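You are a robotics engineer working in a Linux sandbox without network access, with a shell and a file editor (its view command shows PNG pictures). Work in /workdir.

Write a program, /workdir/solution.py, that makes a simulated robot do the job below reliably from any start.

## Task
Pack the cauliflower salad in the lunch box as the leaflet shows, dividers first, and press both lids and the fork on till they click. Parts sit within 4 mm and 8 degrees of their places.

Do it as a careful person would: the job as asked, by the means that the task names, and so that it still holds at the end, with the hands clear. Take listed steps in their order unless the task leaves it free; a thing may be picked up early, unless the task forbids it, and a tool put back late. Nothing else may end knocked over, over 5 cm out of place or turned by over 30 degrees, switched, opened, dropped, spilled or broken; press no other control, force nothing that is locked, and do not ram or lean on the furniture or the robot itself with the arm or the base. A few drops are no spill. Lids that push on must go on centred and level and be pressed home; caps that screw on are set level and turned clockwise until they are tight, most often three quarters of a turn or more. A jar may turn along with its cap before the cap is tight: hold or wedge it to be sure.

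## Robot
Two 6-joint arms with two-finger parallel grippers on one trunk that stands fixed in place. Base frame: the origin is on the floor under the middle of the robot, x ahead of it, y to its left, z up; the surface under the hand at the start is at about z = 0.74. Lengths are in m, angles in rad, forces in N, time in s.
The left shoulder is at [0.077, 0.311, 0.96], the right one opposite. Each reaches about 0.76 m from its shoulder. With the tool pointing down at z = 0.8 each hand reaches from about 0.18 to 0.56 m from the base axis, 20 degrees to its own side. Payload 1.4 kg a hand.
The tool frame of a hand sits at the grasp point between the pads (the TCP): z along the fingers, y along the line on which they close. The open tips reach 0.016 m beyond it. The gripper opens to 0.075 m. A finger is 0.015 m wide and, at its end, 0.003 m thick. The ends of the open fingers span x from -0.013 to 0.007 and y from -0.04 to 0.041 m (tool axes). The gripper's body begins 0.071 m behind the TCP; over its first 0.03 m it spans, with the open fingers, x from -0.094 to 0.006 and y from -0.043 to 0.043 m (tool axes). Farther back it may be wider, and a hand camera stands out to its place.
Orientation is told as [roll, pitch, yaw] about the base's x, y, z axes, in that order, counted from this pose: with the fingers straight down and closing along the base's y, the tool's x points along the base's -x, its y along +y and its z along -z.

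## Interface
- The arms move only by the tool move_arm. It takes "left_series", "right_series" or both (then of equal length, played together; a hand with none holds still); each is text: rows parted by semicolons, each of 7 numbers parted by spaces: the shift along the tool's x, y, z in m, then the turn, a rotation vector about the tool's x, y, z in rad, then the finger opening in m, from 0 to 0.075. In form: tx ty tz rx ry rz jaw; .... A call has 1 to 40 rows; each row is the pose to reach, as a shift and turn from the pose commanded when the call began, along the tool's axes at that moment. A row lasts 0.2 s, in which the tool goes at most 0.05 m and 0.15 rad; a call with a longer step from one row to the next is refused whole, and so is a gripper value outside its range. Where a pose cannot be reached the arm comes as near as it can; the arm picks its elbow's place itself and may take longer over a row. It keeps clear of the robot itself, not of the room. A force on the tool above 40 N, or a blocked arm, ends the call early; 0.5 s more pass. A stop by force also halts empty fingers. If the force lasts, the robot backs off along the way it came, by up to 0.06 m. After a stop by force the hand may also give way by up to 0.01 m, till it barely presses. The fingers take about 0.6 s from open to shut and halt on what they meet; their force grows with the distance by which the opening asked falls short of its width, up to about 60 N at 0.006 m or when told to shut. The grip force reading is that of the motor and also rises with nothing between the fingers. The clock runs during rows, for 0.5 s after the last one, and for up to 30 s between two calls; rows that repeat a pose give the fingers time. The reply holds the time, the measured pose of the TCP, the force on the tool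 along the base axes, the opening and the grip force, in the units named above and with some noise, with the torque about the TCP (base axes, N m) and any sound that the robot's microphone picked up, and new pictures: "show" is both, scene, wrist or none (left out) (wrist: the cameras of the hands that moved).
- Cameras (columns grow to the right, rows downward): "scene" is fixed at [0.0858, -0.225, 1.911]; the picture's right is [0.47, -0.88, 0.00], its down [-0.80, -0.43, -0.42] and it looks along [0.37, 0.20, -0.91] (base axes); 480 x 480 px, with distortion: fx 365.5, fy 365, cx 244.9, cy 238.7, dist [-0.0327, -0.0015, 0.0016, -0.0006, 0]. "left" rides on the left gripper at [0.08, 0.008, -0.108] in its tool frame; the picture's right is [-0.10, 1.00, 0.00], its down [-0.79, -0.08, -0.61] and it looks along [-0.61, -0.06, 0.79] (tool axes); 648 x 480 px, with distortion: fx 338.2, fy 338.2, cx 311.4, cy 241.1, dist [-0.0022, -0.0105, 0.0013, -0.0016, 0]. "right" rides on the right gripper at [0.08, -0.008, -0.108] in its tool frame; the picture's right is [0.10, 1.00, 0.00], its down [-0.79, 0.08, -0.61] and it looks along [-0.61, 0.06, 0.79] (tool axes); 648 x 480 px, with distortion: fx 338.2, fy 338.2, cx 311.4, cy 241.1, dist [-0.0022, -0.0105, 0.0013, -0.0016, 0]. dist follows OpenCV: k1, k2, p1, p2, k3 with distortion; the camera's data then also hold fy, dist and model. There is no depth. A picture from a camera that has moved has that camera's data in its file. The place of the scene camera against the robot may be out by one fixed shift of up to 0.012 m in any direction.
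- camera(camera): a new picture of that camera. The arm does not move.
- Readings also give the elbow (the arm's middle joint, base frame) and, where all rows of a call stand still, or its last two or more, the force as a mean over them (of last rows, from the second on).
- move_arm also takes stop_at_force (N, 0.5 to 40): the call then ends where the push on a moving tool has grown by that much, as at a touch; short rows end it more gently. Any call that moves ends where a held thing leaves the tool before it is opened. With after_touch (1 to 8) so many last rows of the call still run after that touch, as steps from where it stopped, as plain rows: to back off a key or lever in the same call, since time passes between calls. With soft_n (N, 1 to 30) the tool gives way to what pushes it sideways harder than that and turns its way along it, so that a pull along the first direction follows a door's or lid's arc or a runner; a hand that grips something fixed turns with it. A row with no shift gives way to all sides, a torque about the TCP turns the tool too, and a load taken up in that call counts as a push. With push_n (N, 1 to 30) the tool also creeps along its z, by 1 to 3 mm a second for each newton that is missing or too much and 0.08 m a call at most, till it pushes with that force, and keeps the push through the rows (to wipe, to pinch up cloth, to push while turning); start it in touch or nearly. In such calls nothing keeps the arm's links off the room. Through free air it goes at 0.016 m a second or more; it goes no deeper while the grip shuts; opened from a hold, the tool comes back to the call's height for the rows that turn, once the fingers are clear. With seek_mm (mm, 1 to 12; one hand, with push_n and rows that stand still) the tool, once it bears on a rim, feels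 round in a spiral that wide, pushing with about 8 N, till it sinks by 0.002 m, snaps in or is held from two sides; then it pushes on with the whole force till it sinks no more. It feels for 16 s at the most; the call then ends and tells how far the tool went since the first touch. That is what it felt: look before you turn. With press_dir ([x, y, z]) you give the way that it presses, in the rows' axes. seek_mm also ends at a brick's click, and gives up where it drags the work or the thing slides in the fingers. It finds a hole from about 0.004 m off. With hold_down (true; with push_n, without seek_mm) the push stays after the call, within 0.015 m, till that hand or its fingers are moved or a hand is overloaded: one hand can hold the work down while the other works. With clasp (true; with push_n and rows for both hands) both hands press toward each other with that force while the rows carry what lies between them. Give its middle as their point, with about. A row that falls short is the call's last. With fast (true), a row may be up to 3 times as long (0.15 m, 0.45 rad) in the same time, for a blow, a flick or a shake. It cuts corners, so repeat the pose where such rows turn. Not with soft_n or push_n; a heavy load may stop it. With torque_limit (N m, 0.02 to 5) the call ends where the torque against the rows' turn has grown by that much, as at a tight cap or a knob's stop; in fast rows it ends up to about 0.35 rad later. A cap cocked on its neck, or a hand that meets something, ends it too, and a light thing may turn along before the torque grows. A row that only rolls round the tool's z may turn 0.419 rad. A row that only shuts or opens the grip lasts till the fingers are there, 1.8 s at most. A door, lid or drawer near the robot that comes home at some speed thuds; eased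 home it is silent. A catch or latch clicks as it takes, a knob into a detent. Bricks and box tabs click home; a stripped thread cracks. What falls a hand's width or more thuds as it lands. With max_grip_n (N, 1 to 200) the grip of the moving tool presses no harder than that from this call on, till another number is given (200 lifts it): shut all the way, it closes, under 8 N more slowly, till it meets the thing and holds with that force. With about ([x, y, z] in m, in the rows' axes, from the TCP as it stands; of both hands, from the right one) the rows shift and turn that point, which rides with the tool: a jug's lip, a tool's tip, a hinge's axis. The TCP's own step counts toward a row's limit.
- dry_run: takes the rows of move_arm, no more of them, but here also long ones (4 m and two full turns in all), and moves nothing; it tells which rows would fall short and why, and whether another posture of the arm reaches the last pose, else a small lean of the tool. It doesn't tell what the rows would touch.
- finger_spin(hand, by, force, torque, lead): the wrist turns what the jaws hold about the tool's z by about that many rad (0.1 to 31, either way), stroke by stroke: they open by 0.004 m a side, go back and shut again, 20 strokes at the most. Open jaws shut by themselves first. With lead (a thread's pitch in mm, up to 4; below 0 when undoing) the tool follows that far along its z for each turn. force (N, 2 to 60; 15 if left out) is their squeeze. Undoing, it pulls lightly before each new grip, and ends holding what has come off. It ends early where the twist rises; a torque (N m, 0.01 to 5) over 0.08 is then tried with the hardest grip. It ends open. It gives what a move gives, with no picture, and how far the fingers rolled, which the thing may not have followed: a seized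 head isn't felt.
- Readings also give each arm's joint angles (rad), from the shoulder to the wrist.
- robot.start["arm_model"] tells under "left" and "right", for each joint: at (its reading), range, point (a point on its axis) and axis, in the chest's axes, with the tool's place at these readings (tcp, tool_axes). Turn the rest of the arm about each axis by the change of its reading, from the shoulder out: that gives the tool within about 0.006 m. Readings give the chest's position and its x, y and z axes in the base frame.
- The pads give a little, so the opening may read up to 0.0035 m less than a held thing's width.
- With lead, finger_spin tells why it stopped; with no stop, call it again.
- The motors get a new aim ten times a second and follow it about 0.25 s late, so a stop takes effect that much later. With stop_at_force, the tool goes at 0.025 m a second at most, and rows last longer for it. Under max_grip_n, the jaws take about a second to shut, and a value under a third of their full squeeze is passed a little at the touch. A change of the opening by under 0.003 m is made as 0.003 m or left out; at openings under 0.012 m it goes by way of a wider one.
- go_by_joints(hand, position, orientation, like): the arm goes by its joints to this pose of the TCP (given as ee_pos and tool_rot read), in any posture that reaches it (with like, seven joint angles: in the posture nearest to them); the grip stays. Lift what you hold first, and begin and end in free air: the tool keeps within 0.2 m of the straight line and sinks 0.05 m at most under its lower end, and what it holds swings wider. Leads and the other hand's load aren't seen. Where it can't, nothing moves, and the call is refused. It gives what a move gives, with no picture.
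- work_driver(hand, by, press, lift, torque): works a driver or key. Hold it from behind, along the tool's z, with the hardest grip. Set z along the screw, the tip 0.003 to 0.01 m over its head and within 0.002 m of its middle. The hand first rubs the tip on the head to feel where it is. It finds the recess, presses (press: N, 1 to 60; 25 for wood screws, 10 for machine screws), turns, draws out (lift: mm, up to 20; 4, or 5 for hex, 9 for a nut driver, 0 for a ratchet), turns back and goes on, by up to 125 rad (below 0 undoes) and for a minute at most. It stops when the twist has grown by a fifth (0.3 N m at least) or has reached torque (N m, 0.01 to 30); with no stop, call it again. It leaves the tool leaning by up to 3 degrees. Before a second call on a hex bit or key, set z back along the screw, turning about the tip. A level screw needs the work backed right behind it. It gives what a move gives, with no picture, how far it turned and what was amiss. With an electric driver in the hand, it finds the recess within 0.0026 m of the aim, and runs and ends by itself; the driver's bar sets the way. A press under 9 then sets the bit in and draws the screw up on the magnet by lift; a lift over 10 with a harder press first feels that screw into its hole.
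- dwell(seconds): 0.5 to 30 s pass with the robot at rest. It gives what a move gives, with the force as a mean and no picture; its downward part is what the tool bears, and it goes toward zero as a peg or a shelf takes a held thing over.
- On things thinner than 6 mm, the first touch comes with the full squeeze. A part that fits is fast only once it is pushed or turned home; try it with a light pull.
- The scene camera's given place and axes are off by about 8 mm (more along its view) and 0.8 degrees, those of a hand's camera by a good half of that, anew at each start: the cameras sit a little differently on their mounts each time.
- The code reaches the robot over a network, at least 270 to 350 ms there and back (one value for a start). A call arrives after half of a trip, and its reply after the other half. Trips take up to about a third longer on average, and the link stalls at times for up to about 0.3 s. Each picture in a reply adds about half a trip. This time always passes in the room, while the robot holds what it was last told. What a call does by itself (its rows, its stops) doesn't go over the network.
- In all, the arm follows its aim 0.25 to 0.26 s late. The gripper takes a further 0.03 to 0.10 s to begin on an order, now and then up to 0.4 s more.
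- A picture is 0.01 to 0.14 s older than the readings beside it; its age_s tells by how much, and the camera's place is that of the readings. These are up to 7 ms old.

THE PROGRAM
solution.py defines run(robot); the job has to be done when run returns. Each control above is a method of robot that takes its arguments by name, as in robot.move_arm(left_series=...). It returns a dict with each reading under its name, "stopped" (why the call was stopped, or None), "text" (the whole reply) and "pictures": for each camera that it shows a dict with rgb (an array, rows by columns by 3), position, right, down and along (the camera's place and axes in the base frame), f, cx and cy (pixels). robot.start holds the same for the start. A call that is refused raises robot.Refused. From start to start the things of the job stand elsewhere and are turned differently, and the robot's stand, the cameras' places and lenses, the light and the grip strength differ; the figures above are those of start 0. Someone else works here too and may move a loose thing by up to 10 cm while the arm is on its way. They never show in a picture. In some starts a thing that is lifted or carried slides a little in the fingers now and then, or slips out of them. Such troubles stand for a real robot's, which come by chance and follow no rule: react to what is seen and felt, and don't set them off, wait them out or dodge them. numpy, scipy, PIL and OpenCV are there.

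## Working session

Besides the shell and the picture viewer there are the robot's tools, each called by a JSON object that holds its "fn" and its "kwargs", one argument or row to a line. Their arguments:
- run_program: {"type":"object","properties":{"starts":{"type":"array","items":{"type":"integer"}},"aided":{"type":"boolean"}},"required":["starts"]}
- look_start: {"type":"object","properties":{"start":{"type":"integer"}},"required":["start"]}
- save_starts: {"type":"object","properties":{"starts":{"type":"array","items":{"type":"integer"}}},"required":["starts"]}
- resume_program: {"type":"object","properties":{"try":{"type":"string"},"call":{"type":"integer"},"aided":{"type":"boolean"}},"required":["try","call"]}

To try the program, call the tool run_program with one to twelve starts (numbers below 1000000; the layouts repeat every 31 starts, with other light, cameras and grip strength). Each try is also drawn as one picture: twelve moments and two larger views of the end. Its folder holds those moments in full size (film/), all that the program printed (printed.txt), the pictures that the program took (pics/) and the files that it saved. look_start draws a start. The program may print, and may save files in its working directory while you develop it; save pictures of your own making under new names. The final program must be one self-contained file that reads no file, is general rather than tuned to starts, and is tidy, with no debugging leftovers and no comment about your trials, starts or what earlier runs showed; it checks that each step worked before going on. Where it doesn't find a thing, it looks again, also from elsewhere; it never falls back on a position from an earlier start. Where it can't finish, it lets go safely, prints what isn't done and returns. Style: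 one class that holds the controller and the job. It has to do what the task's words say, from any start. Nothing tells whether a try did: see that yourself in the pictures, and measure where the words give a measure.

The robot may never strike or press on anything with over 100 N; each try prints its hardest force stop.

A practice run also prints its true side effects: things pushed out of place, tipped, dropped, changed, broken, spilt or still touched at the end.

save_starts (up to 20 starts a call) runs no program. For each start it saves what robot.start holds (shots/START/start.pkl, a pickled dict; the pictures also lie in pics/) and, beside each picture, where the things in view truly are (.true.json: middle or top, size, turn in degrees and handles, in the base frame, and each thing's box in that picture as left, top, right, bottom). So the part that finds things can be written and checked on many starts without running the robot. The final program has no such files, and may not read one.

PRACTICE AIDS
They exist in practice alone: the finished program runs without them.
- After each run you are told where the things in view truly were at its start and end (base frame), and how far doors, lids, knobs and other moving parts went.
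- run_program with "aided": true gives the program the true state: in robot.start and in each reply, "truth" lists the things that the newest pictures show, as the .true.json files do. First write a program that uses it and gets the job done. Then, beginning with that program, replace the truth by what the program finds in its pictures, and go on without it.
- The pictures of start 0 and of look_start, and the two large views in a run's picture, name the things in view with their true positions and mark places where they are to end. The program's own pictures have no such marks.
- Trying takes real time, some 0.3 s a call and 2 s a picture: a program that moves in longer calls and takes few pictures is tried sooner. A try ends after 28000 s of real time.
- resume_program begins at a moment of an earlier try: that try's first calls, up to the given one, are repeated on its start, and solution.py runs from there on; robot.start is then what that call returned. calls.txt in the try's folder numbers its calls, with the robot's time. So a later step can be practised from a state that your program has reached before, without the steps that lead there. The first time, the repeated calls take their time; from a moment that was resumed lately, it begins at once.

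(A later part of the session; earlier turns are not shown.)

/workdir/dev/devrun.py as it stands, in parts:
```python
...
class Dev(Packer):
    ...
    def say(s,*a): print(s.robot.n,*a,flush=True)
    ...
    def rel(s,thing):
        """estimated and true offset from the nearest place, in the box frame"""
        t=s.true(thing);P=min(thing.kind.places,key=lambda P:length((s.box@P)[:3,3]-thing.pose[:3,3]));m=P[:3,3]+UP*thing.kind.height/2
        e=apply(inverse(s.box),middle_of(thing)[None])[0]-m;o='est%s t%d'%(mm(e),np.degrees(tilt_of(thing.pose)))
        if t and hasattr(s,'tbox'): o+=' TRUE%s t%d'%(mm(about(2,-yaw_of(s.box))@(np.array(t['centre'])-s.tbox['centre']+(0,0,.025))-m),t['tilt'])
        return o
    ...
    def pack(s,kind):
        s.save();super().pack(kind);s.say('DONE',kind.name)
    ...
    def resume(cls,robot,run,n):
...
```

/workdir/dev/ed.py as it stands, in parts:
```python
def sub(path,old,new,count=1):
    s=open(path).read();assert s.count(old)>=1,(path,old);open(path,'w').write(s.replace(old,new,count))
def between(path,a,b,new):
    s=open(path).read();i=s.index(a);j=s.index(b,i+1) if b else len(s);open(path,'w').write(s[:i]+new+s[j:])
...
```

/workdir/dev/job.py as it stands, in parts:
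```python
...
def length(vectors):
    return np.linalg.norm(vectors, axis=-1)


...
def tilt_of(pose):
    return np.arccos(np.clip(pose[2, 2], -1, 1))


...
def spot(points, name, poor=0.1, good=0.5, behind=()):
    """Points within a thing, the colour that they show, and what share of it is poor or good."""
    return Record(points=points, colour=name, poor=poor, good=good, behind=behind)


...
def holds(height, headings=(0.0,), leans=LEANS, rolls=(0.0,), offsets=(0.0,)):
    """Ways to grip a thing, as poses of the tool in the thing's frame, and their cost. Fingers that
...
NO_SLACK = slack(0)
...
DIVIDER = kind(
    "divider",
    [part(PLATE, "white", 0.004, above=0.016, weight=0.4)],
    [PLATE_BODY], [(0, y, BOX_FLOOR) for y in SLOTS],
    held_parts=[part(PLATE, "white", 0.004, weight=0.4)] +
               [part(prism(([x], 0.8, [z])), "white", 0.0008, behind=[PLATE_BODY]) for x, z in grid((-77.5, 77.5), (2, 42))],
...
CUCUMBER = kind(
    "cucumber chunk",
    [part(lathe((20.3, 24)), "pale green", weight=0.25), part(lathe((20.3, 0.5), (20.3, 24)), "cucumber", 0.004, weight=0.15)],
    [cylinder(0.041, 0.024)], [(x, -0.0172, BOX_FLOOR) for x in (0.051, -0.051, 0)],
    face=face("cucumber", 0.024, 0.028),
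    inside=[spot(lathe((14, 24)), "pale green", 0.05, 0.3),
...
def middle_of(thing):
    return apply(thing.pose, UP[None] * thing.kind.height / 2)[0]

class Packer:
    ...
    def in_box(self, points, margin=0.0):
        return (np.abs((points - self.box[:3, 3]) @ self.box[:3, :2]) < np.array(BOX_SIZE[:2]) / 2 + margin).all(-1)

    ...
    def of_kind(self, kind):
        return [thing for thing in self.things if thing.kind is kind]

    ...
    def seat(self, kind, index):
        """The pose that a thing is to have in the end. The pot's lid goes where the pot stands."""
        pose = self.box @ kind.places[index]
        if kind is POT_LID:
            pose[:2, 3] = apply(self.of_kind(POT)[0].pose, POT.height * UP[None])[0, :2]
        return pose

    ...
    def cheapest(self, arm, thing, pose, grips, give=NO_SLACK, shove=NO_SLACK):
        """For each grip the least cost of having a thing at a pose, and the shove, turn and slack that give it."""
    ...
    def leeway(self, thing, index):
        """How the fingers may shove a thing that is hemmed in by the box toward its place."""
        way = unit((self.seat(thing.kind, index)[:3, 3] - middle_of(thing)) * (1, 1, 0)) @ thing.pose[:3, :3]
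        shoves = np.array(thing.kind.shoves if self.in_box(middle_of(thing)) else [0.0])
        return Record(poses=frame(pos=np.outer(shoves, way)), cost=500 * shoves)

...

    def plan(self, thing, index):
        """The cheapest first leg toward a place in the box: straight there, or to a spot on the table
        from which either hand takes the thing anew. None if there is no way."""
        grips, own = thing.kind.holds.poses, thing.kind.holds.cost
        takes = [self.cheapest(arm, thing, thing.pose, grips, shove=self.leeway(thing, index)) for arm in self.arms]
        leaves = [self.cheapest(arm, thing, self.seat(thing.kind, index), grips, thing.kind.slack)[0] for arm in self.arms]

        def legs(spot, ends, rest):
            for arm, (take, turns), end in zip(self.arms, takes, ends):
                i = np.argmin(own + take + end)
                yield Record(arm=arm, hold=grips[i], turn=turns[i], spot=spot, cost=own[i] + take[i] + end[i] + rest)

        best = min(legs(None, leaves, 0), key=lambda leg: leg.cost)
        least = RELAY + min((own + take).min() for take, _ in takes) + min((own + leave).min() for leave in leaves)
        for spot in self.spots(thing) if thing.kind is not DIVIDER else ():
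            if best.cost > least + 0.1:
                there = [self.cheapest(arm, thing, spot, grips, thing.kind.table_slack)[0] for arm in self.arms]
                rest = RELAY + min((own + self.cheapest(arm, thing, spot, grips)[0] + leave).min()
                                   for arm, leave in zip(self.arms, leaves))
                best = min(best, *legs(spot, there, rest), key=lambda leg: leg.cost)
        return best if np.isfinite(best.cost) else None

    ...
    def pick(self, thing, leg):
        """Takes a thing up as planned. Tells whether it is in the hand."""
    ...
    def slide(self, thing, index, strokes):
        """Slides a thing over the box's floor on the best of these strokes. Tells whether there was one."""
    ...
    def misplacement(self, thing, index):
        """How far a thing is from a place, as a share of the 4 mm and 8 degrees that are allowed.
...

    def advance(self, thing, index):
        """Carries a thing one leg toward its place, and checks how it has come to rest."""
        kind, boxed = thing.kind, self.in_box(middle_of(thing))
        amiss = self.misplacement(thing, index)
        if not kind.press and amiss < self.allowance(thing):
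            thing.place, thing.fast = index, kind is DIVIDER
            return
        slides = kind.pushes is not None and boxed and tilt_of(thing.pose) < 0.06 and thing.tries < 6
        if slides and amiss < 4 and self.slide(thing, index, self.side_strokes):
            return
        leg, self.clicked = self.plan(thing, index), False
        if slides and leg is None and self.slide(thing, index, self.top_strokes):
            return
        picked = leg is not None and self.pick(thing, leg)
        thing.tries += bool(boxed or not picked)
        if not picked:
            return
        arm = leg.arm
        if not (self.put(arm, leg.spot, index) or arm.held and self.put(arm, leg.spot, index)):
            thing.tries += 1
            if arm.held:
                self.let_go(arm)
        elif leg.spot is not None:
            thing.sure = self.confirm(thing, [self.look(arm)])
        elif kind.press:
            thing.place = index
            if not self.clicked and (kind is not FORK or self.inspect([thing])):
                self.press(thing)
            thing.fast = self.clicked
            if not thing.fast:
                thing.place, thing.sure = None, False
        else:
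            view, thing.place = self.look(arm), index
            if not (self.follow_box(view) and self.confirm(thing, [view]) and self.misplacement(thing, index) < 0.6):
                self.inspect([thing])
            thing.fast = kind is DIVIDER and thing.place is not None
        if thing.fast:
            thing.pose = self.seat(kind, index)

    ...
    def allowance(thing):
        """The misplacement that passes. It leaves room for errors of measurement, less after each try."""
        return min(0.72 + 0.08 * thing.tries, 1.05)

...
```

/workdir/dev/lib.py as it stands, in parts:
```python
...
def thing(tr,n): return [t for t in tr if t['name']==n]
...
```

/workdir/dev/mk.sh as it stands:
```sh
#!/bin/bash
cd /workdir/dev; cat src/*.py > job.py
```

```bash
cd /workdir; head -150 runs/031_start38/printed.txt | cut -c1-190
```

```text
55 SURVEY
74   missing [] unsure ['fork', 'cucumber chunk']
74 PICK divider [ 0.458 -0.226] right cost2.2 direct
76   confirm divider 1 sc1.00 seen0.91 d [-0.7, 0.2, 0.1] e[2.4, -0.5, 1.0] t0/0
85   down [1.8, 0.2, 1.4] [-0.0, -0.3, 0.1] att [77.0, 37.0, 0.0] F [-0.0, 0.0, 2.0]
89   grip sc0.91 seen0.34 w 2.0 d [1.0, 0.0, -0.2] [0.1, -0.3, 0.0] e[1.0, 0.2, -1.6] t0/1
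94   grip sc0.96 seen0.35 w 2.0 d [0.1, -0.0, -0.1] [0.0, 0.1, 0.0] e[-0.0, -0.6, -2.4] t0/1
99   grip sc0.96 seen0.35 w 2.0 d [0.1, -0.0, -0.2] [0.0, 0.1, 0.0] e[1.0, -0.3, -0.3] t0/0
104   down [0.8, 2.1, 39.4] [0.5, -0.6, 0.2] att [0.0, 37.0, -0.0] F [-2.0, -1.0, 6.0]
106   grip sc0.96 seen0.35 w 2.0 d [0.1, -0.0, -0.2] [-0.0, 0.1, 0.0] e[0.8, -0.1, -2.0] t0/0
111   grip sc0.96 seen0.35 w 2.0 d [-0.1, 0.1, -0.3] [-0.0, -0.1, -0.0] e[-0.4, -1.3, -2.5] t1/2
116   grip sc0.97 seen0.34 w 2.0 d [-0.1, -0.0, 0.1] [0.0, -0.0, 0.0] e[0.1, -0.8, -2.7] t0/0
126   down [0.3, 0.6, 1.9] [-0.2, -0.0, 0.1] att [0.0, 37.0, -0.0] F [-1.0, -1.0, 2.0]
126   let go est[0.3, 0.6, 1.9] t0 F [-1.0, -1.0, 2.0]
129   confirm divider 1 sc0.99 seen0.77 d [-0.7, -0.6, -0.1] est[-0.7, -0.6, -0.1] t0 TRUE[0.0, 0.5, 0.0] t0
129 PICK divider [ 0.415 -0.216] right cost0.5 direct
131   confirm divider 1 sc1.00 seen0.83 d [1.9, 1.7, 0.2] e[2.5, 1.7, 1.3] t0/0
140   down [1.1, 0.0, -0.2] [0.3, 0.6, -0.0] att [78.0, 30.0, 0.0] F [-1.0, 0.0, 2.0]
144   grip sc0.92 seen0.42 w 2.0 d [3.0, 0.0, -0.7] [0.1, -0.3, 0.0] e[1.1, 0.7, -1.0] t0/1
150   grip sc0.92 seen0.42 w 2.0 d [0.0, -0.0, 0.1] [0.0, 0.0, 0.0] e[3.1, -0.7, 1.1] t0/0
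155   grip sc0.91 seen0.42 w 2.0 d [-0.0, -0.0, -0.0] [0.0, 0.0, 0.0] e[2.5, 0.1, 0.5] t0/1
160   grip sc0.92 seen0.42 w 2.0 d [-0.0, 0.0, -0.1] [-0.0, -0.0, -0.0] e[0.9, -1.3, -3.0] t1/1
166   down [-0.6, -0.2, 1.9] [-0.7, -0.4, -0.4] att [1.0, 30.0, -0.0] F [0.0, 0.0, 3.0]
166   let go est[-0.5, -0.5, 2.1] t0 F [0.0, 0.0, 3.0]
169   confirm divider 1 sc1.00 seen0.77 d [-0.3, 0.3, -0.0] est[-0.3, 0.3, -0.0] t0 TRUE[0.7, -0.0, 0.0] t0
169 DONE divider
169 PICK cucumber chunk [0.594 0.256] left cost3.4 direct
172   confirm cucumber 1 sc0.99 seen1.00 d [-0.6, -1.4, 1.1] e[0.2, -0.4, -0.4] t0/0
179   down [-1.6, -0.0, -3.8] [-0.8, 0.8, -0.2] att [0.0, 34.0, -0.0] F [9.0, -0.0, -3.0]
183   grip sc0.40 seen0.68 w 40.6 d [1.1, 0.0, 0.7] [-0.0, 0.0, 0.0] e[0.8, -0.2, 0.8] t10/12
195   down [-0.5, 0.4, 1.6] [-0.1, -0.1, -0.0] att [-67.0, 32.0, 13.0] F [8.0, -3.0, -1.0]
195   let go est[-2.7, -0.9, 24.7] t11 F [8.0, -3.0, -1.0]
198   confirm cucumber 1 sc0.85 seen0.69 d [-1.0, -0.6, 0.4] est[-1.0, -0.6, 0.4] t0 TRUE[-0.1, -1.1, -0.0] t0
198    RESULT 0 est[-1.0, -0.6, 0.4] t0 TRUE[-0.1, -1.1, -0.0] t0
198 === displace (7, 0)
198 SLIDE side_strokes est[-1.0, -0.6, 0.4] t0 TRUE[-0.1, -1.1, -0.0] t0
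198   NO SLIDE
198    RESULT 0 est[-1.0, -0.6, 0.4] t0 TRUE[-0.1, -1.1, -0.0] t0
198 === displace (7, 1)
198 SLIDE side_strokes est[-1.0, -0.6, 0.4] t0 TRUE[-0.1, -1.1, -0.0] t0
198   NO SLIDE
198    RESULT 0 est[-1.0, -0.6, 0.4] t0 TRUE[-0.1, -1.1, -0.0] t0
198 STUDY cucumber chunk [0.5   0.417]
204   studied [0.89] e[-0.4, 1.4, -0.6] t0/0
204 PICK cucumber chunk [0.497 0.419] left cost4.1 direct
206   confirm cucumber 1 sc0.90 seen1.00 d [-1.0, 1.0, 0.8] e[-1.4, 2.4, 0.2] t0/0
215   down [-0.9, 0.0, -2.0] [0.6, -0.0, 0.2] att [-75.0, 30.0, -0.0] F [-0.0, -1.0, 2.0]
219   grip sc0.82 seen0.67 w 40.3 d [0.0, -0.0, 0.4] [0.0, -0.1, -0.0] e[1.2, 0.5, 0.0] t11/11
239   down [-1.3, 0.5, -1.4] [0.6, -0.0, -0.3] att [-69.0, 29.0, -13.0] F [2.0, -0.0, 1.0]
240   let go est[2.7, 0.6, 22.2] t10 F [-8.0, 3.0, -0.0]
243   confirm cucumber 1 sc0.83 seen0.61 d [1.7, 0.3, 0.4] est[1.7, 0.3, 0.4] t0 TRUE[1.9, 0.6, -0.0] t0
243    RESULT 1 est[1.7, 0.3, 0.4] t0 TRUE[1.9, 0.6, -0.0] t0
243 === displace (-7, 0)
243 SLIDE side_strokes est[1.7, 0.3, 0.4] t0 TRUE[1.9, 0.6, -0.0] t0
246   confirm cucumber 1 sc0.85 seen0.58 d [0.2, 0.4, 0.3] est[1.9, 0.6, 0.7] t0 TRUE[1.8, 0.7, -0.0] t0
252   down [0.3, -0.4, 0.2] [-0.3, -0.1, -0.3] att [-90.0, 30.0, 0.0] F [-10.0, 3.0, 2.0]
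256   slid to est[-2.2, 0.2, 0.7] t0
256 STUDY cucumber chunk [0.494 0.054]
262   studied [0.93] est[-5.9, -0.8, 0.2] t0 TRUE[-6.2, -1.3, -0.0] t0
262 SLIDE side_strokes est[-5.9, -0.8, 0.2] t0 TRUE[-6.2, -1.3, -0.0] t0
262   NO SLIDE
262 NO PLAN cucumber chunk [0.491 0.054 0.743] 0.0
262 SLIDE top_strokes est[-5.9, -0.8, 0.2] t0 TRUE[-6.2, -1.3, -0.0] t0
265   confirm cucumber 1 sc0.78 seen0.66 d [-0.2, -0.2, 0.0] est[-6.1, -0.9, 0.2] t0 TRUE[-6.1, -1.4, -0.0] t0
272   down [-1.0, 0.4, 11.7] [0.3, 0.5, 0.1] att [-80.0, 22.0, -0.0] F [-3.0, 1.0, 9.0]
274   slid to est[19.0, -4.7, 0.2] t0
274 STUDY cucumber chunk [0.516 0.05 ]
280   studied [0.85, 0.19, 0.28, 0.19, 0.23, 0.18, 0.32, 0.35, 0.18] est[11.7, -3.5, 0.2] t0 TRUE[11.9, -3.5, -0.0] t0
280 SLIDE side_strokes est[11.7, -3.5, 0.2] t0 TRUE[11.9, -3.5, -0.0] t0
280   NO SLIDE
280 PICK cucumber chunk [0.51  0.051] left cost5.1 direct
282   confirm cucumber 1 sc0.81 seen0.70 d [0.2, 0.4, 0.4] est[11.9, -3.2, 0.6] t0 TRUE[11.8, -3.4, -0.0] t0
292   down [4.9, -1.9, 2.6] [-0.5, -0.3, 0.2] att [-89.0, 26.0, 0.0] F [-10.0, 3.0, 1.0]
296   grip sc0.83 seen0.71 w 39.4 d [0.4, -0.1, 0.5] [-0.0, -0.2, 0.0] e[1.3, 0.5, 0.9] t11/11
319   down [-1.3, 0.7, -0.3] [0.0, 0.2, 0.1] att [-69.0, 26.0, -12.0] F [-11.0, 3.0, -0.0]
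321   let go est[2.9, 0.6, 16.8] t10 F [-9.0, 3.0, 0.0]
324   confirm cucumber 1 sc0.82 seen0.56 d [1.5, -0.6, 0.3] est[1.5, -0.6, 0.3] t0 TRUE[0.8, -1.3, -0.0] t0
324    RESULT 1 est[1.5, -0.6, 0.3] t0 TRUE[0.8, -1.3, -0.0] t0
324 === displace (-7, -1)
324 SLIDE side_strokes est[1.5, -0.6, 0.3] t0 TRUE[0.8, -1.3, -0.0] t0
327   confirm cucumber 1 sc0.85 seen0.61 d [0.0, 0.2, 0.3] est[1.5, -0.4, 0.7] t0 TRUE[0.8, -1.2, -0.0] t0
335   down [0.2, 0.1, 0.1] [-0.2, 0.4, 0.1] att [-90.0, 30.0, 0.0] F [0.0, -1.0, 2.0]
339   slid to est[-3.4, 0.8, 0.7] t0
339 STUDY cucumber chunk [0.494 0.055]
345   studied [0.91] est[-1.8, -1.0, 0.4] t0 TRUE[-2.2, -1.3, -0.0] t0
345    RESULT 1 est[-1.8, -1.0, 0.4] t0 TRUE[-2.2, -1.3, -0.0] t0
345 PICK cucumber chunk [0.461 0.504] left cost1.3 direct
347   confirm cucumber 1 sc0.92 seen1.00 d [0.5, 0.5, 0.8] e[-0.2, 2.3, -0.1] t0/0
355   down [-1.1, -0.7, -0.8] [0.0, -0.4, 0.2] att [-45.0, 26.0, 0.0] F [2.0, 1.0, 2.0]
359   grip sc0.89 seen0.68 w 39.9 d [0.6, -0.2, 0.4] [0.0, -0.1, -0.0] e[0.6, -0.9, -0.2] t5/5
370   down [0.9, -0.0, -0.2] [-0.7, 0.2, 0.9] att [-92.0, 26.0, 6.0] F [-2.0, 1.0, 2.0]
374   let go est[-2.9, 1.1, 1.7] t4 F [-3.0, 1.0, 1.0]
377   confirm cucumber 1 sc0.80 seen0.60 d [-2.9, 0.7, 0.4] est[-2.9, 0.7, 0.4] t0 TRUE[-3.2, 0.2, -0.0] t0
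377 INSPECT 1
383   confirm cucumber 3 sc0.80 seen0.86 d [0.5, -0.2, -0.2] est[-2.7, 0.5, 0.2] t0 TRUE[-3.1, 0.2, -0.0] t0
383 INSPECT 3
389   confirm cucumber 3 sc0.79 seen0.87 d [0.2, -0.0, -0.1] est[-2.5, 0.5, 0.1] t1 TRUE[-3.1, 0.2, -0.0] t0
389   confirm cucumber 3 sc0.84 seen0.82 d [0.6, -0.2, -0.4] est[-0.5, -0.8, 0.1] t0 TRUE[-0.1, -1.1, -0.0] t0
389   confirm cucumber 3 sc0.88 seen0.68 d [-2.6, -0.5, -0.1] est[-4.4, -1.5, 0.2] t0 TRUE[-5.1, -1.5, -0.0] t0
389 SLIDE side_strokes est[-4.4, -1.5, 0.2] t0 TRUE[-5.1, -1.5, -0.0] t0
389   NO SLIDE
389 NO PLAN cucumber chunk [0.493 0.053 0.744] 0.5
389 SLIDE top_strokes est[-4.4, -1.5, 0.2] t0 TRUE[-5.1, -1.5, -0.0] t0
389   NO SLIDE
389 SLIDE side_strokes est[-4.4, -1.5, 0.2] t0 TRUE[-5.1, -1.5, -0.0] t0
389   NO SLIDE
389 NO PLAN cucumber chunk [0.493 0.053 0.744] 0.5
389 SLIDE top_strokes est[-4.4, -1.5, 0.2] t0 TRUE[-5.1, -1.5, -0.0] t0
389   NO SLIDE
389 SLIDE side_strokes est[-4.4, -1.5, 0.2] t0 TRUE[-5.1, -1.5, -0.0] t0
389   NO SLIDE
389 NO PLAN cucumber chunk [0.493 0.053 0.744] 0.5
389 SLIDE top_strokes est[-4.4, -1.5, 0.2] t0 TRUE[-5.1, -1.5, -0.0] t0
389   NO SLIDE
389 SLIDE side_strokes est[-4.4, -1.5, 0.2] t0 TRUE[-5.1, -1.5, -0.0] t0
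389   NO SLIDE
389 NO PLAN cucumber chunk [0.493 0.053 0.744] 0.5
389 SLIDE top_strokes est[-4.4, -1.5, 0.2] t0 TRUE[-5.1, -1.5, -0.0] t0
389   NO SLIDE
389 SLIDE side_strokes est[-4.4, -1.5, 0.2] t0 TRUE[-5.1, -1.5, -0.0] t0
389   NO SLIDE
389 NO PLAN cucumber chunk [0.493 0.053 0.744] 0.5
389 SLIDE top_strokes est[-4.4, -1.5, 0.2] t0 TRUE[-5.1, -1.5, -0.0] t0
389   NO SLIDE
389 SLIDE side_strokes est[-4.4, -1.5, 0.2] t0 TRUE[-5.1, -1.5, -0.0] t0
389   NO SLIDE
389 NO PLAN cucumber chunk [0.493 0.053 0.744] 0.5
389 SLIDE top_strokes est[-4.4, -1.5, 0.2] t0 TRUE[-5.1, -1.5, -0.0] t0
389   NO SLIDE
389 NO PLAN cucumber chunk [0.493 0.053 0.744] 0.5
389 NO PLAN cucumber chunk [0.493 0.053 0.744] 0.5
389 NO PLAN cucumber chunk [0.493 0.053 0.744] 0.5
389 NO PLAN cucumber chunk [0.493 0.053 0.744] 0.5
389 NO PLAN cucumber chunk [0.493 0.053 0.744] 0.5
389 NO PLAN cucumber chunk [0.493 0.053 0.744] 0.5
389 NO PLAN cucumber chunk [0.493 0.053 0.744] 0.5
389 NO PLAN cucumber chunk [0.493 0.053 0.744] 0.5
389 NO PLAN cucumber chunk [0.493 0.053 0.744] 0.5
389 NO PLAN cucumber chunk [0.493 0.053 0.744] 0.5
389 NO PLAN cucumber chunk [0.493 0.053 0.744] 0.5
389 NO PLAN cucumber chunk [0.493 0.053 0.744] 0.5
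389 NO PLAN cucumber chunk [0.493 0.053 0.744] 0.5
389 NO PLAN cucumber chunk [0.493 0.053 0.744] 0.5
389 NO PLAN cucumber chunk [0.493 0.053 0.744] 0.5
389 NO PLAN cucumber chunk [0.493 0.053 0.744] 0.5
389 NO PLAN cucumber chunk [0.493 0.053 0.744] 0.5
389 NO PLAN cucumber chunk [0.493 0.053 0.744] 0.5
Traceback (most recent call last):
```

View /workdir/runs/031_start38/film.png

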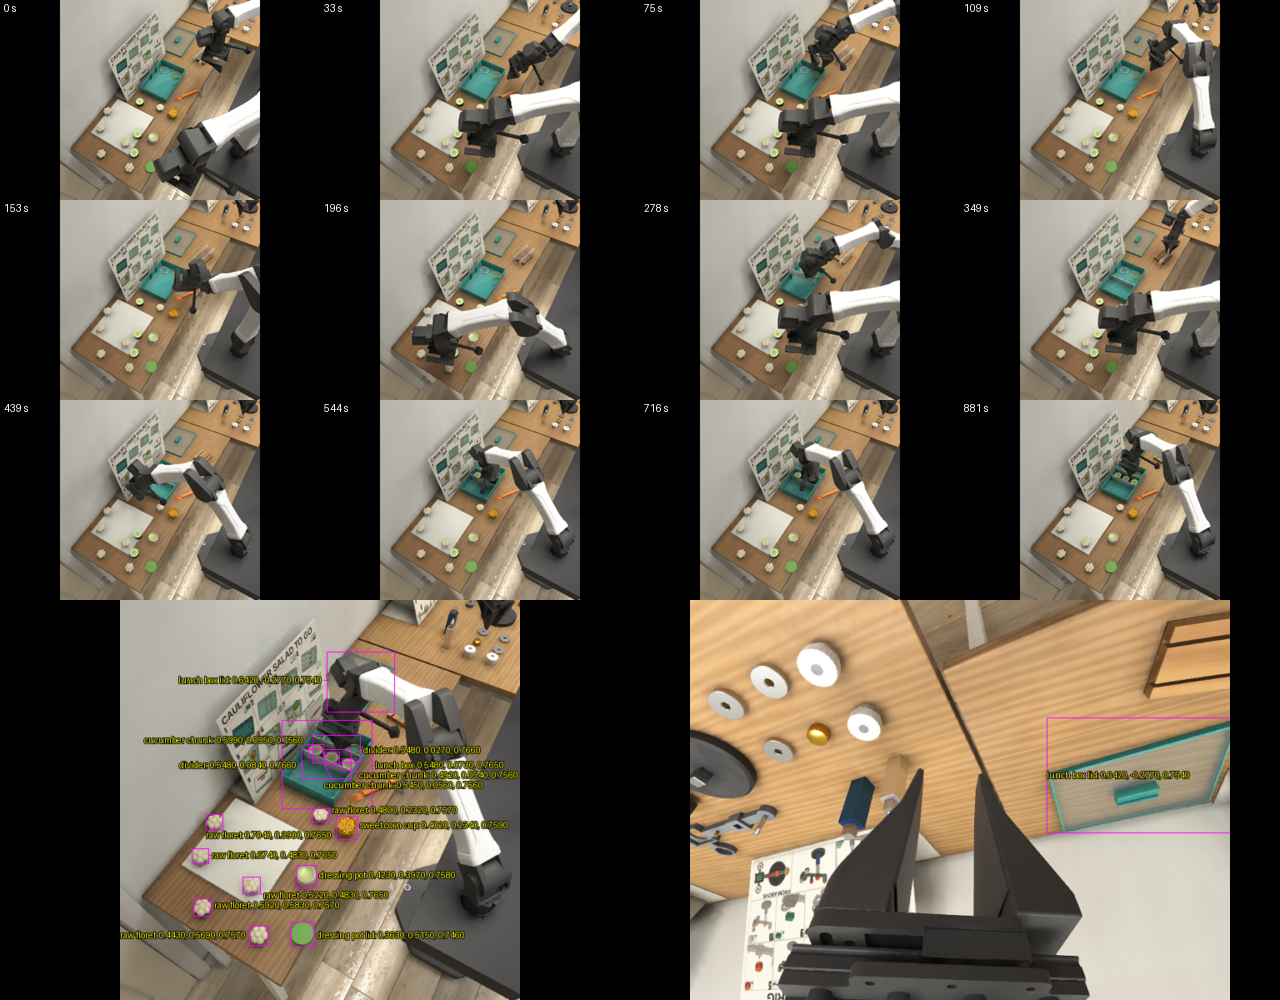

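```bash
cd /workdir; for r in 023* 024* 025* 026* 027* 028* 029*; do :; done; for d in runs/02[2-9]*; do echo "== $d"; awk '/DONE floret/{f=1} /DONE cucumber/{if(f){exit}} f' $d/printed.txt | grep -E "let go|confirm cucumber . .*TRUE|SLIDE|down.*att \[-?(6|7|8|9|10)[0-9]" | cut -c1-140 | tail -22; done 2>/dev/null | head -190
```

```text
== runs/022_start40
== runs/023_start40
== runs/024_start31
== runs/024_start32
677   down [-0.9, 0.2, 1.1] [-0.1, -0.6, -0.0] att [-90.0, 30.0, 0.0] F [0.0, -0.0, 3.0]
698   down [-1.3, 0.7, -1.7] [-0.3, 0.1, 0.2] att [-81.0, 29.0, 12.0] F [2.0, -1.0, 2.0]
702   let go est[-2.4, -1.1, 6.9] t10 F [-5.0, 3.0, 0.0]
705   confirm cucumber 1 sc0.86 seen0.59 d [-1.9, 1.1, 0.1] est[-1.9, 1.0, 0.1] t0 TRUE[-1.9, 1.4, -0.0] t0
716   down [1.1, 0.2, -0.2] [0.3, -0.2, 0.2] att [-90.0, 26.0, 0.0] F [0.0, -0.0, 3.0]
746   down [1.9, -1.0, 3.5] [-0.1, -0.5, 0.2] att [-85.0, 26.0, -12.0] F [-2.0, 1.0, 2.0]
748   let go est[2.6, 0.3, 4.4] t10 F [-1.0, 1.0, 2.0]
751   confirm cucumber 1 sc0.81 seen0.65 d [2.2, -1.3, 0.7] est[2.2, -1.3, 0.7] t0 TRUE[2.0, -0.8, -0.0] t0
757   confirm cucumber 3 sc0.73 seen0.72 d [-0.5, -0.2, -0.2] est[1.7, -1.4, 0.5] t0 TRUE[2.1, -1.1, -0.0] t0
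768   down [-2.5, -1.5, -0.4] [-0.1, 0.3, 0.2] att [-60.0, 26.0, 0.0] F [0.0, 0.0, 2.0]
786   down [0.7, 0.0, 0.3] [0.1, -0.3, 0.6] att [-90.0, 27.0, -0.0] F [2.0, -0.0, 2.0]
790   let go est[-0.4, 0.7, -0.7] t0 F [-5.0, 2.0, 2.0]
793   confirm cucumber 1 sc0.83 seen0.61 d [0.0, -0.4, 0.4] est[0.0, -0.4, 0.4] t0 TRUE[0.0, 0.2, -0.0] t0
799   confirm cucumber 3 sc0.64 seen0.61 d [0.5, -0.0, -0.5] est[0.2, -0.4, -0.1] t0 TRUE[0.2, 0.2, -0.0] t0
799   confirm cucumber 3 sc0.74 seen0.81 d [0.6, -0.3, -0.4] est[2.1, -1.7, 0.1] t1 TRUE[2.2, -1.3, -0.0] t0
799   confirm cucumber 3 sc0.75 seen0.56 d [0.5, 0.3, -0.3] est[-1.5, 1.3, -0.2] t0 TRUE[-1.8, 1.7, -0.0] t0
== runs/024_start33
== runs/024_start34
== runs/025_start33
592   down [-0.7, -0.6, -0.5] [0.1, -0.5, -0.2] att [82.0, 29.0, -12.0] F [2.0, 1.0, 2.0]
593   let go est[-2.7, 0.2, 4.9] t11 F [-2.0, -1.0, 2.0]
596   confirm cucumber 1 sc0.88 seen0.60 d [-0.0, 0.0, 0.1] est[-0.0, 0.0, 0.1] t0 TRUE[-0.2, 0.5, -0.0] t0
606   down [-1.2, 0.5, -1.6] [-0.0, 0.2, -0.2] att [90.0, 30.0, -0.0] F [-0.0, 0.0, 2.0]
620   down [-1.4, 0.4, -0.1] [-0.1, 0.5, -0.4] att [-83.0, 29.0, -13.0] F [-6.0, 4.0, 1.0]
622   let go est[2.3, -0.3, 10.8] t11 F [-4.0, 2.0, 1.0]
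625   confirm cucumber 1 sc0.85 seen0.58 d [1.1, -1.5, 0.5] est[1.1, -1.5, 0.6] t0 TRUE[-0.2, -2.2, -0.0] t0
653   down [-1.2, -0.0, 1.7] [0.5, 0.2, -0.3] att [-89.0, 30.0, -0.0] F [1.0, -0.0, 2.0]
657   let go est[-1.8, 1.0, -0.0] t0 F [-4.0, 3.0, 2.0]
660   confirm cucumber 1 sc0.82 seen0.55 d [-0.5, 0.9, 0.4] est[-0.5, 0.9, 0.4] t0 TRUE[-1.2, 1.2, -0.0] t0
667   confirm cucumber 3 sc0.87 seen0.81 d [0.4, 0.1, -0.4] est[0.4, 0.1, -0.2] t0 TRUE[-0.2, 0.6, -0.0] t0
667   confirm cucumber 3 sc0.84 seen0.90 d [0.4, -0.3, -0.4] est[-0.2, 0.6, 0.0] t0 TRUE[-1.2, 1.2, -0.0] t0
667   confirm cucumber 3 sc0.89 seen0.77 d [-0.2, -0.4, -0.2] est[0.8, -1.9, 0.3] t0 TRUE[-0.2, -2.2, -0.0] t0
== runs/025_start34
383   down [1.2, 1.2, 0.7] [-0.9, -0.5, -0.1] att [60.0, 15.0, 0.0] F [0.0, 0.0, 2.0]
400   down [0.6, -0.0, 0.0] [0.4, 0.2, -0.6] att [87.0, 14.0, -11.0] F [-1.0, -0.0, 2.0]
401   let go est[-2.3, 0.2, 5.0] t10 F [-1.0, -0.0, 2.0]
404   confirm cucumber 1 sc0.89 seen0.77 d [-1.4, 0.5, 0.1] est[-1.4, 0.4, 0.1] t0 TRUE[-1.0, 0.1, -0.0] t0
417   down [-0.9, -0.5, -0.4] [0.3, 0.1, 0.3] att [105.0, -19.0, 0.0] F [0.0, 1.0, 1.0]
442   down [-1.4, -1.6, -0.9] [-1.4, 0.9, 0.4] att [60.0, 15.0, 0.0] F [-0.0, -1.0, 2.0]
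454   down [0.6, 0.7, 0.5] [0.4, 0.3, 0.4] att [81.0, 13.0, 12.0] F [-1.0, 0.0, 2.0]
457   let go est[2.7, 0.0, 5.5] t11 F [0.0, 1.0, 2.0]
460   confirm cucumber 1 sc0.86 seen0.75 d [1.3, -0.1, 0.3] est[1.3, 0.0, 0.3] t0 TRUE[1.5, 0.0, -0.0] t0
493   down [0.4, -1.4, 0.8] [0.2, -0.3, -0.2] att [-96.0, 30.0, -0.0] F [1.0, -1.0, 2.0]
494   let go est[-0.3, -0.2, 0.8] t0 F [0.0, -0.0, 1.0]
497   confirm cucumber 1 sc0.84 seen0.60 d [-0.8, -0.3, 0.2] est[-0.8, -0.4, 0.2] t0 TRUE[-0.3, 0.1, -0.0] t0
504   confirm cucumber 3 sc0.86 seen0.85 d [0.2, -0.1, -0.1] est[-1.3, 0.3, -0.0] t0 TRUE[-1.0, 0.1, -0.0] t0
504   confirm cucumber 3 sc0.81 seen0.90 d [-0.7, 0.5, -0.3] est[0.5, 0.3, 0.0] t0 TRUE[0.5, 0.0, -0.0] t0
504   confirm cucumber 3 sc0.84 seen0.93 d [0.5, -0.1, -0.2] est[-0.4, -0.4, -0.0] t0 TRUE[-0.3, 0.1, -0.0] t0
== runs/025_start35
327   down [-1.0, -0.3, -0.9] [1.1, 0.3, -0.0] att [75.0, 15.0, 0.0] F [-0.0, 0.0, 2.0]
343   down [-1.7, -0.8, -0.9] [0.0, 0.9, 0.5] att [97.0, 15.0, -11.0] F [-1.0, -0.0, 2.0]
345   let go est[-2.8, 0.6, 4.3] t10 F [-1.0, -0.0, 2.0]
348   confirm cucumber 1 sc0.88 seen0.76 d [-1.4, -0.4, 0.2] est[-1.4, -0.3, 0.2] t0 TRUE[-1.0, 0.0, -0.0] t0
365   down [-0.0, -1.0, 0.4] [0.4, 0.2, -0.4] att [-75.0, 41.0, 0.0] F [1.0, -0.0, 3.0]
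378   down [0.3, 0.4, 0.4] [0.2, 0.2, 0.5] att [90.0, 15.0, -0.0] F [-1.0, -0.0, 3.0]
392   down [0.6, 0.3, -0.0] [0.4, -0.2, 0.0] att [91.0, 15.0, 11.0] F [-1.0, -0.0, 2.0]
393   let go est[2.9, 0.4, 5.1] t10 F [-1.0, -1.0, 2.0]
396   confirm cucumber 1 sc0.87 seen0.78 d [1.8, 1.0, 0.5] est[1.8, 0.9, 0.5] t0 TRUE[2.0, 2.2, -0.0] t0
405   down [2.0, 0.2, 1.0] [-0.5, 0.2, -0.0] att [109.0, 15.0, -12.0] F [-1.0, 1.0, 3.0]
419   down [0.4, -0.6, -0.0] [0.7, -0.3, -0.1] att [-86.0, 19.0, -0.0] F [1.0, -0.0, 2.0]
421   let go est[0.3, -0.5, 1.5] t0 F [-2.0, 2.0, 2.0]
424   confirm cucumber 1 sc0.74 seen0.74 d [0.8, -0.9, 0.3] est[0.8, -1.0, 0.3] t0 TRUE[0.9, -0.9, -0.0] t0
431   confirm cucumber 3 sc0.86 seen0.86 d [-0.3, 0.5, -0.3] est[1.6, 1.3, 0.2] t0 TRUE[2.1, 1.9, -0.0] t0
431   confirm cucumber 3 sc0.86 seen0.81 d [0.2, 0.2, -0.3] est[-1.3, -0.2, -0.1] t0 TRUE[-0.9, 0.4, -0.0] t0
431   confirm cucumber 3 sc0.83 seen0.93 d [0.5, -0.1, -0.2] est[1.0, -1.1, 0.1] t1 TRUE[1.0, -0.9, -0.0] t0
== runs/025_start36
407   down [1.1, -0.1, 0.9] [0.2, 0.2, -0.5] att [94.0, 14.0, -11.0] F [0.0, 0.0, 2.0]
411   let go est[-3.8, -0.5, 4.2] t9 F [-2.0, 0.0, 1.0]
414   confirm cucumber 1 sc0.91 seen0.71 d [-2.9, -1.0, 0.2] est[-2.9, -0.9, 0.2] t0 TRUE[-2.4, -0.8, -0.0] t0
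420   confirm cucumber 3 sc0.84 seen0.90 d [0.3, 0.2, -0.4] est[-2.7, -0.7, -0.2] t0 TRUE[-2.3, -0.7, -0.0] t0
455   down [-0.0, 0.1, 0.4] [-0.6, 0.4, -0.0] att [60.0, 15.0, -0.0] F [-0.0, -2.0, 2.0]
471   down [-1.3, -1.3, -1.7] [-0.0, 0.5, -0.2] att [88.0, 13.0, 11.0] F [-3.0, -1.0, 2.0]
472   let go est[2.1, -0.5, 4.1] t11 F [4.0, 2.0, -2.0]
475   confirm cucumber 1 sc0.88 seen0.74 d [1.7, -0.1, 0.5] est[1.7, -0.1, 0.5] t0 TRUE[1.7, -1.0, -0.0] t0
498   down [0.9, -1.9, 4.9] [-0.1, -0.5, -0.2] att [-74.0, 31.0, -0.0] F [-1.0, 2.0, 2.0]
502   let go est[-0.1, -0.1, 17.8] t0 F [-2.0, 2.0, 2.0]
505   confirm cucumber 1 sc0.81 seen0.68 d [0.3, -1.2, 0.6] est[0.3, -1.2, 0.6] t0 TRUE[0.6, -1.8, -0.0] t0
512   confirm cucumber 3 sc0.80 seen0.93 d [0.3, -0.8, -0.5] est[0.4, -2.0, 0.1] t1 TRUE[0.6, -1.8, -0.0] t0
512   confirm cucumber 3 sc0.84 seen0.81 d [0.1, -0.1, -0.1] est[-2.7, -0.8, -0.3] t1 TRUE[-2.3, -0.8, -0.0] t0
512   confirm cucumber 3 sc0.83 seen0.91 d [-0.1, 0.3, -0.1] est[1.4, 0.1, 0.4] t0 TRUE[1.6, -0.8, -0.0] t0
== runs/026_start34
591   confirm cucumber 3 sc0.84 seen0.86 d [0.2, 0.1, -0.3] est[-1.2, 0.4, -0.3] t0 TRUE[-1.0, 0.2, -0.0] t0
591   confirm cucumber 3 sc0.83 seen0.87 d [-0.1, 0.2, -0.1] est[0.5, 0.4, -0.1] t1 TRUE[0.5, -0.1, -0.0] t0
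591   confirm cucumber 3 sc0.83 seen0.94 d [0.2, 0.1, -0.3] est[-0.3, -0.3, -0.3] t1 TRUE[-0.2, 0.1, -0.0] t0
== runs/027_start37
== runs/028_start37
568   confirm cucumber 1 sc0.91 seen0.68 d [-5.7, -1.3, 0.1] est[-5.7, -1.2, 0.1] t0 TRUE[-6.3, -0.5, -0.0] t0
574   confirm cucumber 3 sc0.84 seen0.90 d [0.3, 0.2, -0.2] est[-5.5, -0.9, -0.1] t0 TRUE[-6.2, -0.4, -0.0] t0
576   confirm cucumber 1 sc0.89 seen0.69 d [-0.1, -0.3, 0.2] est[-5.6, -1.2, 0.0] t0 TRUE[-6.2, -0.4, -0.0] t0
584   down [-1.7, -0.6, -0.7] [-0.2, 0.5, 0.3] att [95.0, 18.0, -12.0] F [-3.0, -1.0, 2.0]
596   confirm cucumber 1 sc0.92 seen0.64 d [-0.2, 0.1, 0.0] est[-7.2, -1.5, -0.2] t0 TRUE[-7.2, -1.3, -0.0] t0
606   down [-1.0, -0.9, -1.1] [-0.2, 0.3, 0.3] att [95.0, 18.0, -12.0] F [-3.0, -2.0, 2.0]
618   confirm cucumber 1 sc0.90 seen0.69 d [-0.2, -0.1, 0.2] est[-5.3, -2.0, -0.1] t0 TRUE[-5.2, -2.3, -0.0] t0
629   down [-0.7, -0.1, -0.5] [-0.5, -0.7, 0.1] att [95.0, 14.0, -11.0] F [2.0, 2.0, 2.0]
653   down [1.3, 1.3, 1.0] [-0.3, -0.6, 0.2] att [94.0, 14.0, -11.0] F [-8.0, -5.0, 1.0]
655   let go est[-3.2, -0.4, 5.9] t10 F [-4.0, -3.0, 1.0]
658   confirm cucumber 1 sc0.88 seen0.73 d [-4.0, -1.3, 0.1] est[-4.1, -1.3, 0.1] t0 TRUE[-4.3, -1.5, -0.0] t0
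664   confirm cucumber 3 sc0.83 seen0.90 d [0.1, -0.1, -0.2] est[-4.1, -1.3, -0.0] t0 TRUE[-4.2, -1.4, -0.0] t0
666   confirm cucumber 1 sc0.87 seen0.72 d [-0.0, -0.1, 0.2] est[-4.1, -1.4, 0.2] t0 TRUE[-4.2, -1.4, -0.0] t0
674   down [-1.1, -0.7, -0.2] [-1.2, -0.4, -0.4] att [94.0, 14.0, -12.0] F [-3.0, -3.0, 2.0]
716   confirm cucumber 1 sc0.89 seen0.69 d [-0.2, -0.1, 0.2] est[-7.2, -0.4, -0.0] t0 TRUE[-7.2, -0.3, -0.0] t0
726   down [0.8, 0.2, 2.1] [-0.4, -0.6, 0.2] att [94.0, 18.0, -11.0] F [-0.0, -0.0, 2.0]
736   down [0.2, -0.3, 0.2] [-0.0, -0.5, -0.0] att [94.0, 18.0, -11.0] F [1.0, 1.0, 2.0]
737   let go est[-2.2, -0.4, 5.1] t11 F [-0.0, 0.0, 2.0]
740   confirm cucumber 1 sc0.89 seen0.68 d [-3.1, -2.0, -0.0] est[-3.2, -1.9, -0.0] t0 TRUE[-3.3, -1.5, -0.0] t0
746   confirm cucumber 3 sc0.84 seen0.90 d [0.3, 0.1, -0.1] est[-3.0, -1.8, -0.1] t0 TRUE[-3.2, -1.4, -0.0] t0
748   confirm cucumber 1 sc0.90 seen0.69 d [-0.1, -0.3, 0.2] est[-3.2, -2.0, 0.0] t0 TRUE[-3.2, -1.4, -0.0] t0
759   down [3.0, 2.5, 3.0] [-0.6, -0.9, -0.2] att [94.0, 14.0, -12.0] F [-7.0, -4.0, 1.0]
== runs/029_start37
```

```bash
cd /workdir/dev; rm -rf src_bak10; cp -r src src_bak10; cat > e_.py <<'EOF'
from ed import *
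between(F,'    def plan(self, thing, index):','        def legs(spot, ends, rest):','''    def plan(self, thing, index):
        """The cheapest first leg toward a place in the box: straight there, or to a spot on the table
        from which either hand takes the thing anew. With no place given, a leg to such a spot.
        None if there is no way."""
        grips, own = thing.kind.holds.poses, thing.kind.holds.cost
        shove = NO_SLACK if index is None else self.leeway(thing, index)
        takes = [self.cheapest(arm, thing, thing.pose, grips, shove=shove) for arm in self.arms]
        leaves = [0 * own if index is None else self.cheapest(arm, thing, self.seat(thing.kind, index), grips, thing.kind.slack)[0]
                  for arm in self.arms]

''')
sub(F,"best = min(legs(None, leaves, 0), key=lambda leg: leg.cost)","best = min(legs(None, leaves, np.inf if index is None else 0), key=lambda leg: leg.cost)")
between(G,'    def advance(self, thing, index):','        arm = leg.arm\n','''    def advance(self, thing, index):
        """Brings a thing one step nearer to its place: by a push if that is enough, else in the fingers."""
        kind, boxed = thing.kind, self.in_box(middle_of(thing))
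        amiss = self.misplacement(thing, index)
        if not kind.press and amiss < self.allowance(thing):
            thing.place, thing.fast = index, kind is DIVIDER
            return
        slides = kind.pushes is not None and boxed and tilt_of(thing.pose) < 0.06 and thing.tries < 8
        if slides and amiss < 4 and self.slide(thing, index, self.side_strokes):
            return
        leg = self.plan(thing, index)
        if leg:
            self.carry(thing, index, leg)
        elif not (slides and self.slide(thing, index, self.top_strokes)):
            thing.tries += 1
            if boxed:
                self.make_room(thing)

    def make_room(self, thing):
        """Takes a neighbour of a thing that the fingers cannot get at out of the box again."""
        others = [other for other in self.of_kind(thing.kind) if other is not thing and not other.fast and self.in_box(middle_of(other))]
        for other in sorted(others, key=lambda other: length(middle_of(other) - middle_of(thing))):
            leg = length(middle_of(other) - middle_of(thing)) < 0.08 and self.plan(other, None)
            if leg:
                other.place = None
                self.carry(other, None, leg)
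                return

    def carry(self, thing, index, leg):
        """Carries a thing along one leg, and checks how it has come to rest."""
        kind, boxed, self.clicked = thing.kind, self.in_box(middle_of(thing)), False
        picked = self.pick(thing, leg)
        thing.tries += bool(boxed or not picked)
        if not picked:
            return
''')
EOF
python e_.py && ./mk.sh && sed -n '/def advance/,/def allowance/p' job.py; cat ed.py; ls ../runs/031_start38/ck* | tr '\n' ' '; tail -3 ../runs/031_start38/calls.txt
```

```text
    def advance(self, thing, index):
        """Brings a thing one step nearer to its place: by a push if that is enough, else in the fingers."""
        kind, boxed = thing.kind, self.in_box(middle_of(thing))
        amiss = self.misplacement(thing, index)
        if not kind.press and amiss < self.allowance(thing):
            thing.place, thing.fast = index, kind is DIVIDER
            return
        slides = kind.pushes is not None and boxed and tilt_of(thing.pose) < 0.06 and thing.tries < 8
        if slides and amiss < 4 and self.slide(thing, index, self.side_strokes):
            return
        leg = self.plan(thing, index)
        if leg:
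            self.carry(thing, index, leg)
        elif not (slides and self.slide(thing, index, self.top_strokes)):
            thing.tries += 1
            if boxed:
                self.make_room(thing)

    def make_room(self, thing):
        """Takes a neighbour of a thing that the fingers cannot get at out of the box again."""
        others = [other for other in self.of_kind(thing.kind) if other is not thing and not other.fast and self.in_box(middle_of(other))]
        for other in sorted(others, key=lambda other: length(middle_of(other) - middle_of(thing))):
            leg = length(middle_of(other) - middle_of(thing)) < 0.08 and self.plan(other, None)
            if leg:
                other.place = None
                self.carry(other, None, leg)
                return

    def carry(self, thing, index, leg):
        """Carries a thing along one leg, and checks how it has come to rest."""
        kind, boxed, self.clicked = thing.kind, self.in_box(middle_of(thing)), False
        picked = self.pick(thing, leg)
        thing.tries += bool(boxed or not picked)
        if not picked:
            return
        arm = leg.arm
        if not (self.put(arm, leg.spot, index) or arm.held and self.put(arm, leg.spot, index)):
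            thing.tries += 1
            if arm.held:
                self.let_go(arm)
        elif leg.spot is not None:
            thing.sure = self.confirm(thing, [self.look(arm)])
        elif kind.press:
            thing.place = index
            if not self.clicked and (kind is not FORK or self.inspect([thing])):
                self.press(thing)
            thing.fast = self.clicked
            if not thing.fast:
                thing.place, thing.sure = None, False
        else:
            view, thing.place = self.look(arm), index
            if not (self.follow_box(view) and self.confirm(thing, [view]) and self.misplacement(thing, index) < 0.6):
                self.inspect([thing])
            thing.fast = kind is DIVIDER and thing.place is not None
        if thing.fast:
            thing.pose = self.seat(kind, index)

    @staticmethod
    def allowance(thing):
def sub(path,old,new,count=1):
    s=open(path).read();assert s.count(old)>=1,(path,old);open(path,'w').write(s.replace(old,new,count))
def between(path,a,b,new):
    s=open(path).read();i=s.index(a);j=s.index(b,i+1) if b else len(s);open(path,'w').write(s[:i]+new+s[j:])
A,B,C,D,E,F,G=['/workdir/dev/src/'+n+'.py' for n in('a_base','b_pics','c_things','d_ctrl','e_find','f_plan','g_job')]
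../runs/031_start38/ck129.pkl ../runs/031_start38/ck169.pkl ../runs/031_start38/ck198.pkl ../runs/031_start38/ck345.pkl ../runs/031_start38/ck389.pkl ../runs/031_start38/ck74.pkl 387 876.5 s camera
388 880.0 s move_arm
389 880.4 s camera
```

```bash
cd /workdir; grep -n "Record" dev/src/a_base.py | head -3; cat > solution.py <<'EOF'
import sys; sys.path.insert(0,'/workdir/dev')
from devrun import *
def run(robot):
    p=Dev.resume(robot,'031_start38',389)
    for t in p.of_kind(CUCUMBER): t.tries=0;p.say(t.place,t.sure,p.rel(t))
    try: p.pack(CUCUMBER)
    except RuntimeError as e: p.say('FAILED',e)
EOF
```

```text
10:from types import SimpleNamespace as Record
122:    return Record(pose=pose @ shift(z=half[2]), half=half, corner=corner)
127:    return [Record(pose=pose @ block.pose, half=block.half, corner=block.corner) for block in blocks]
```

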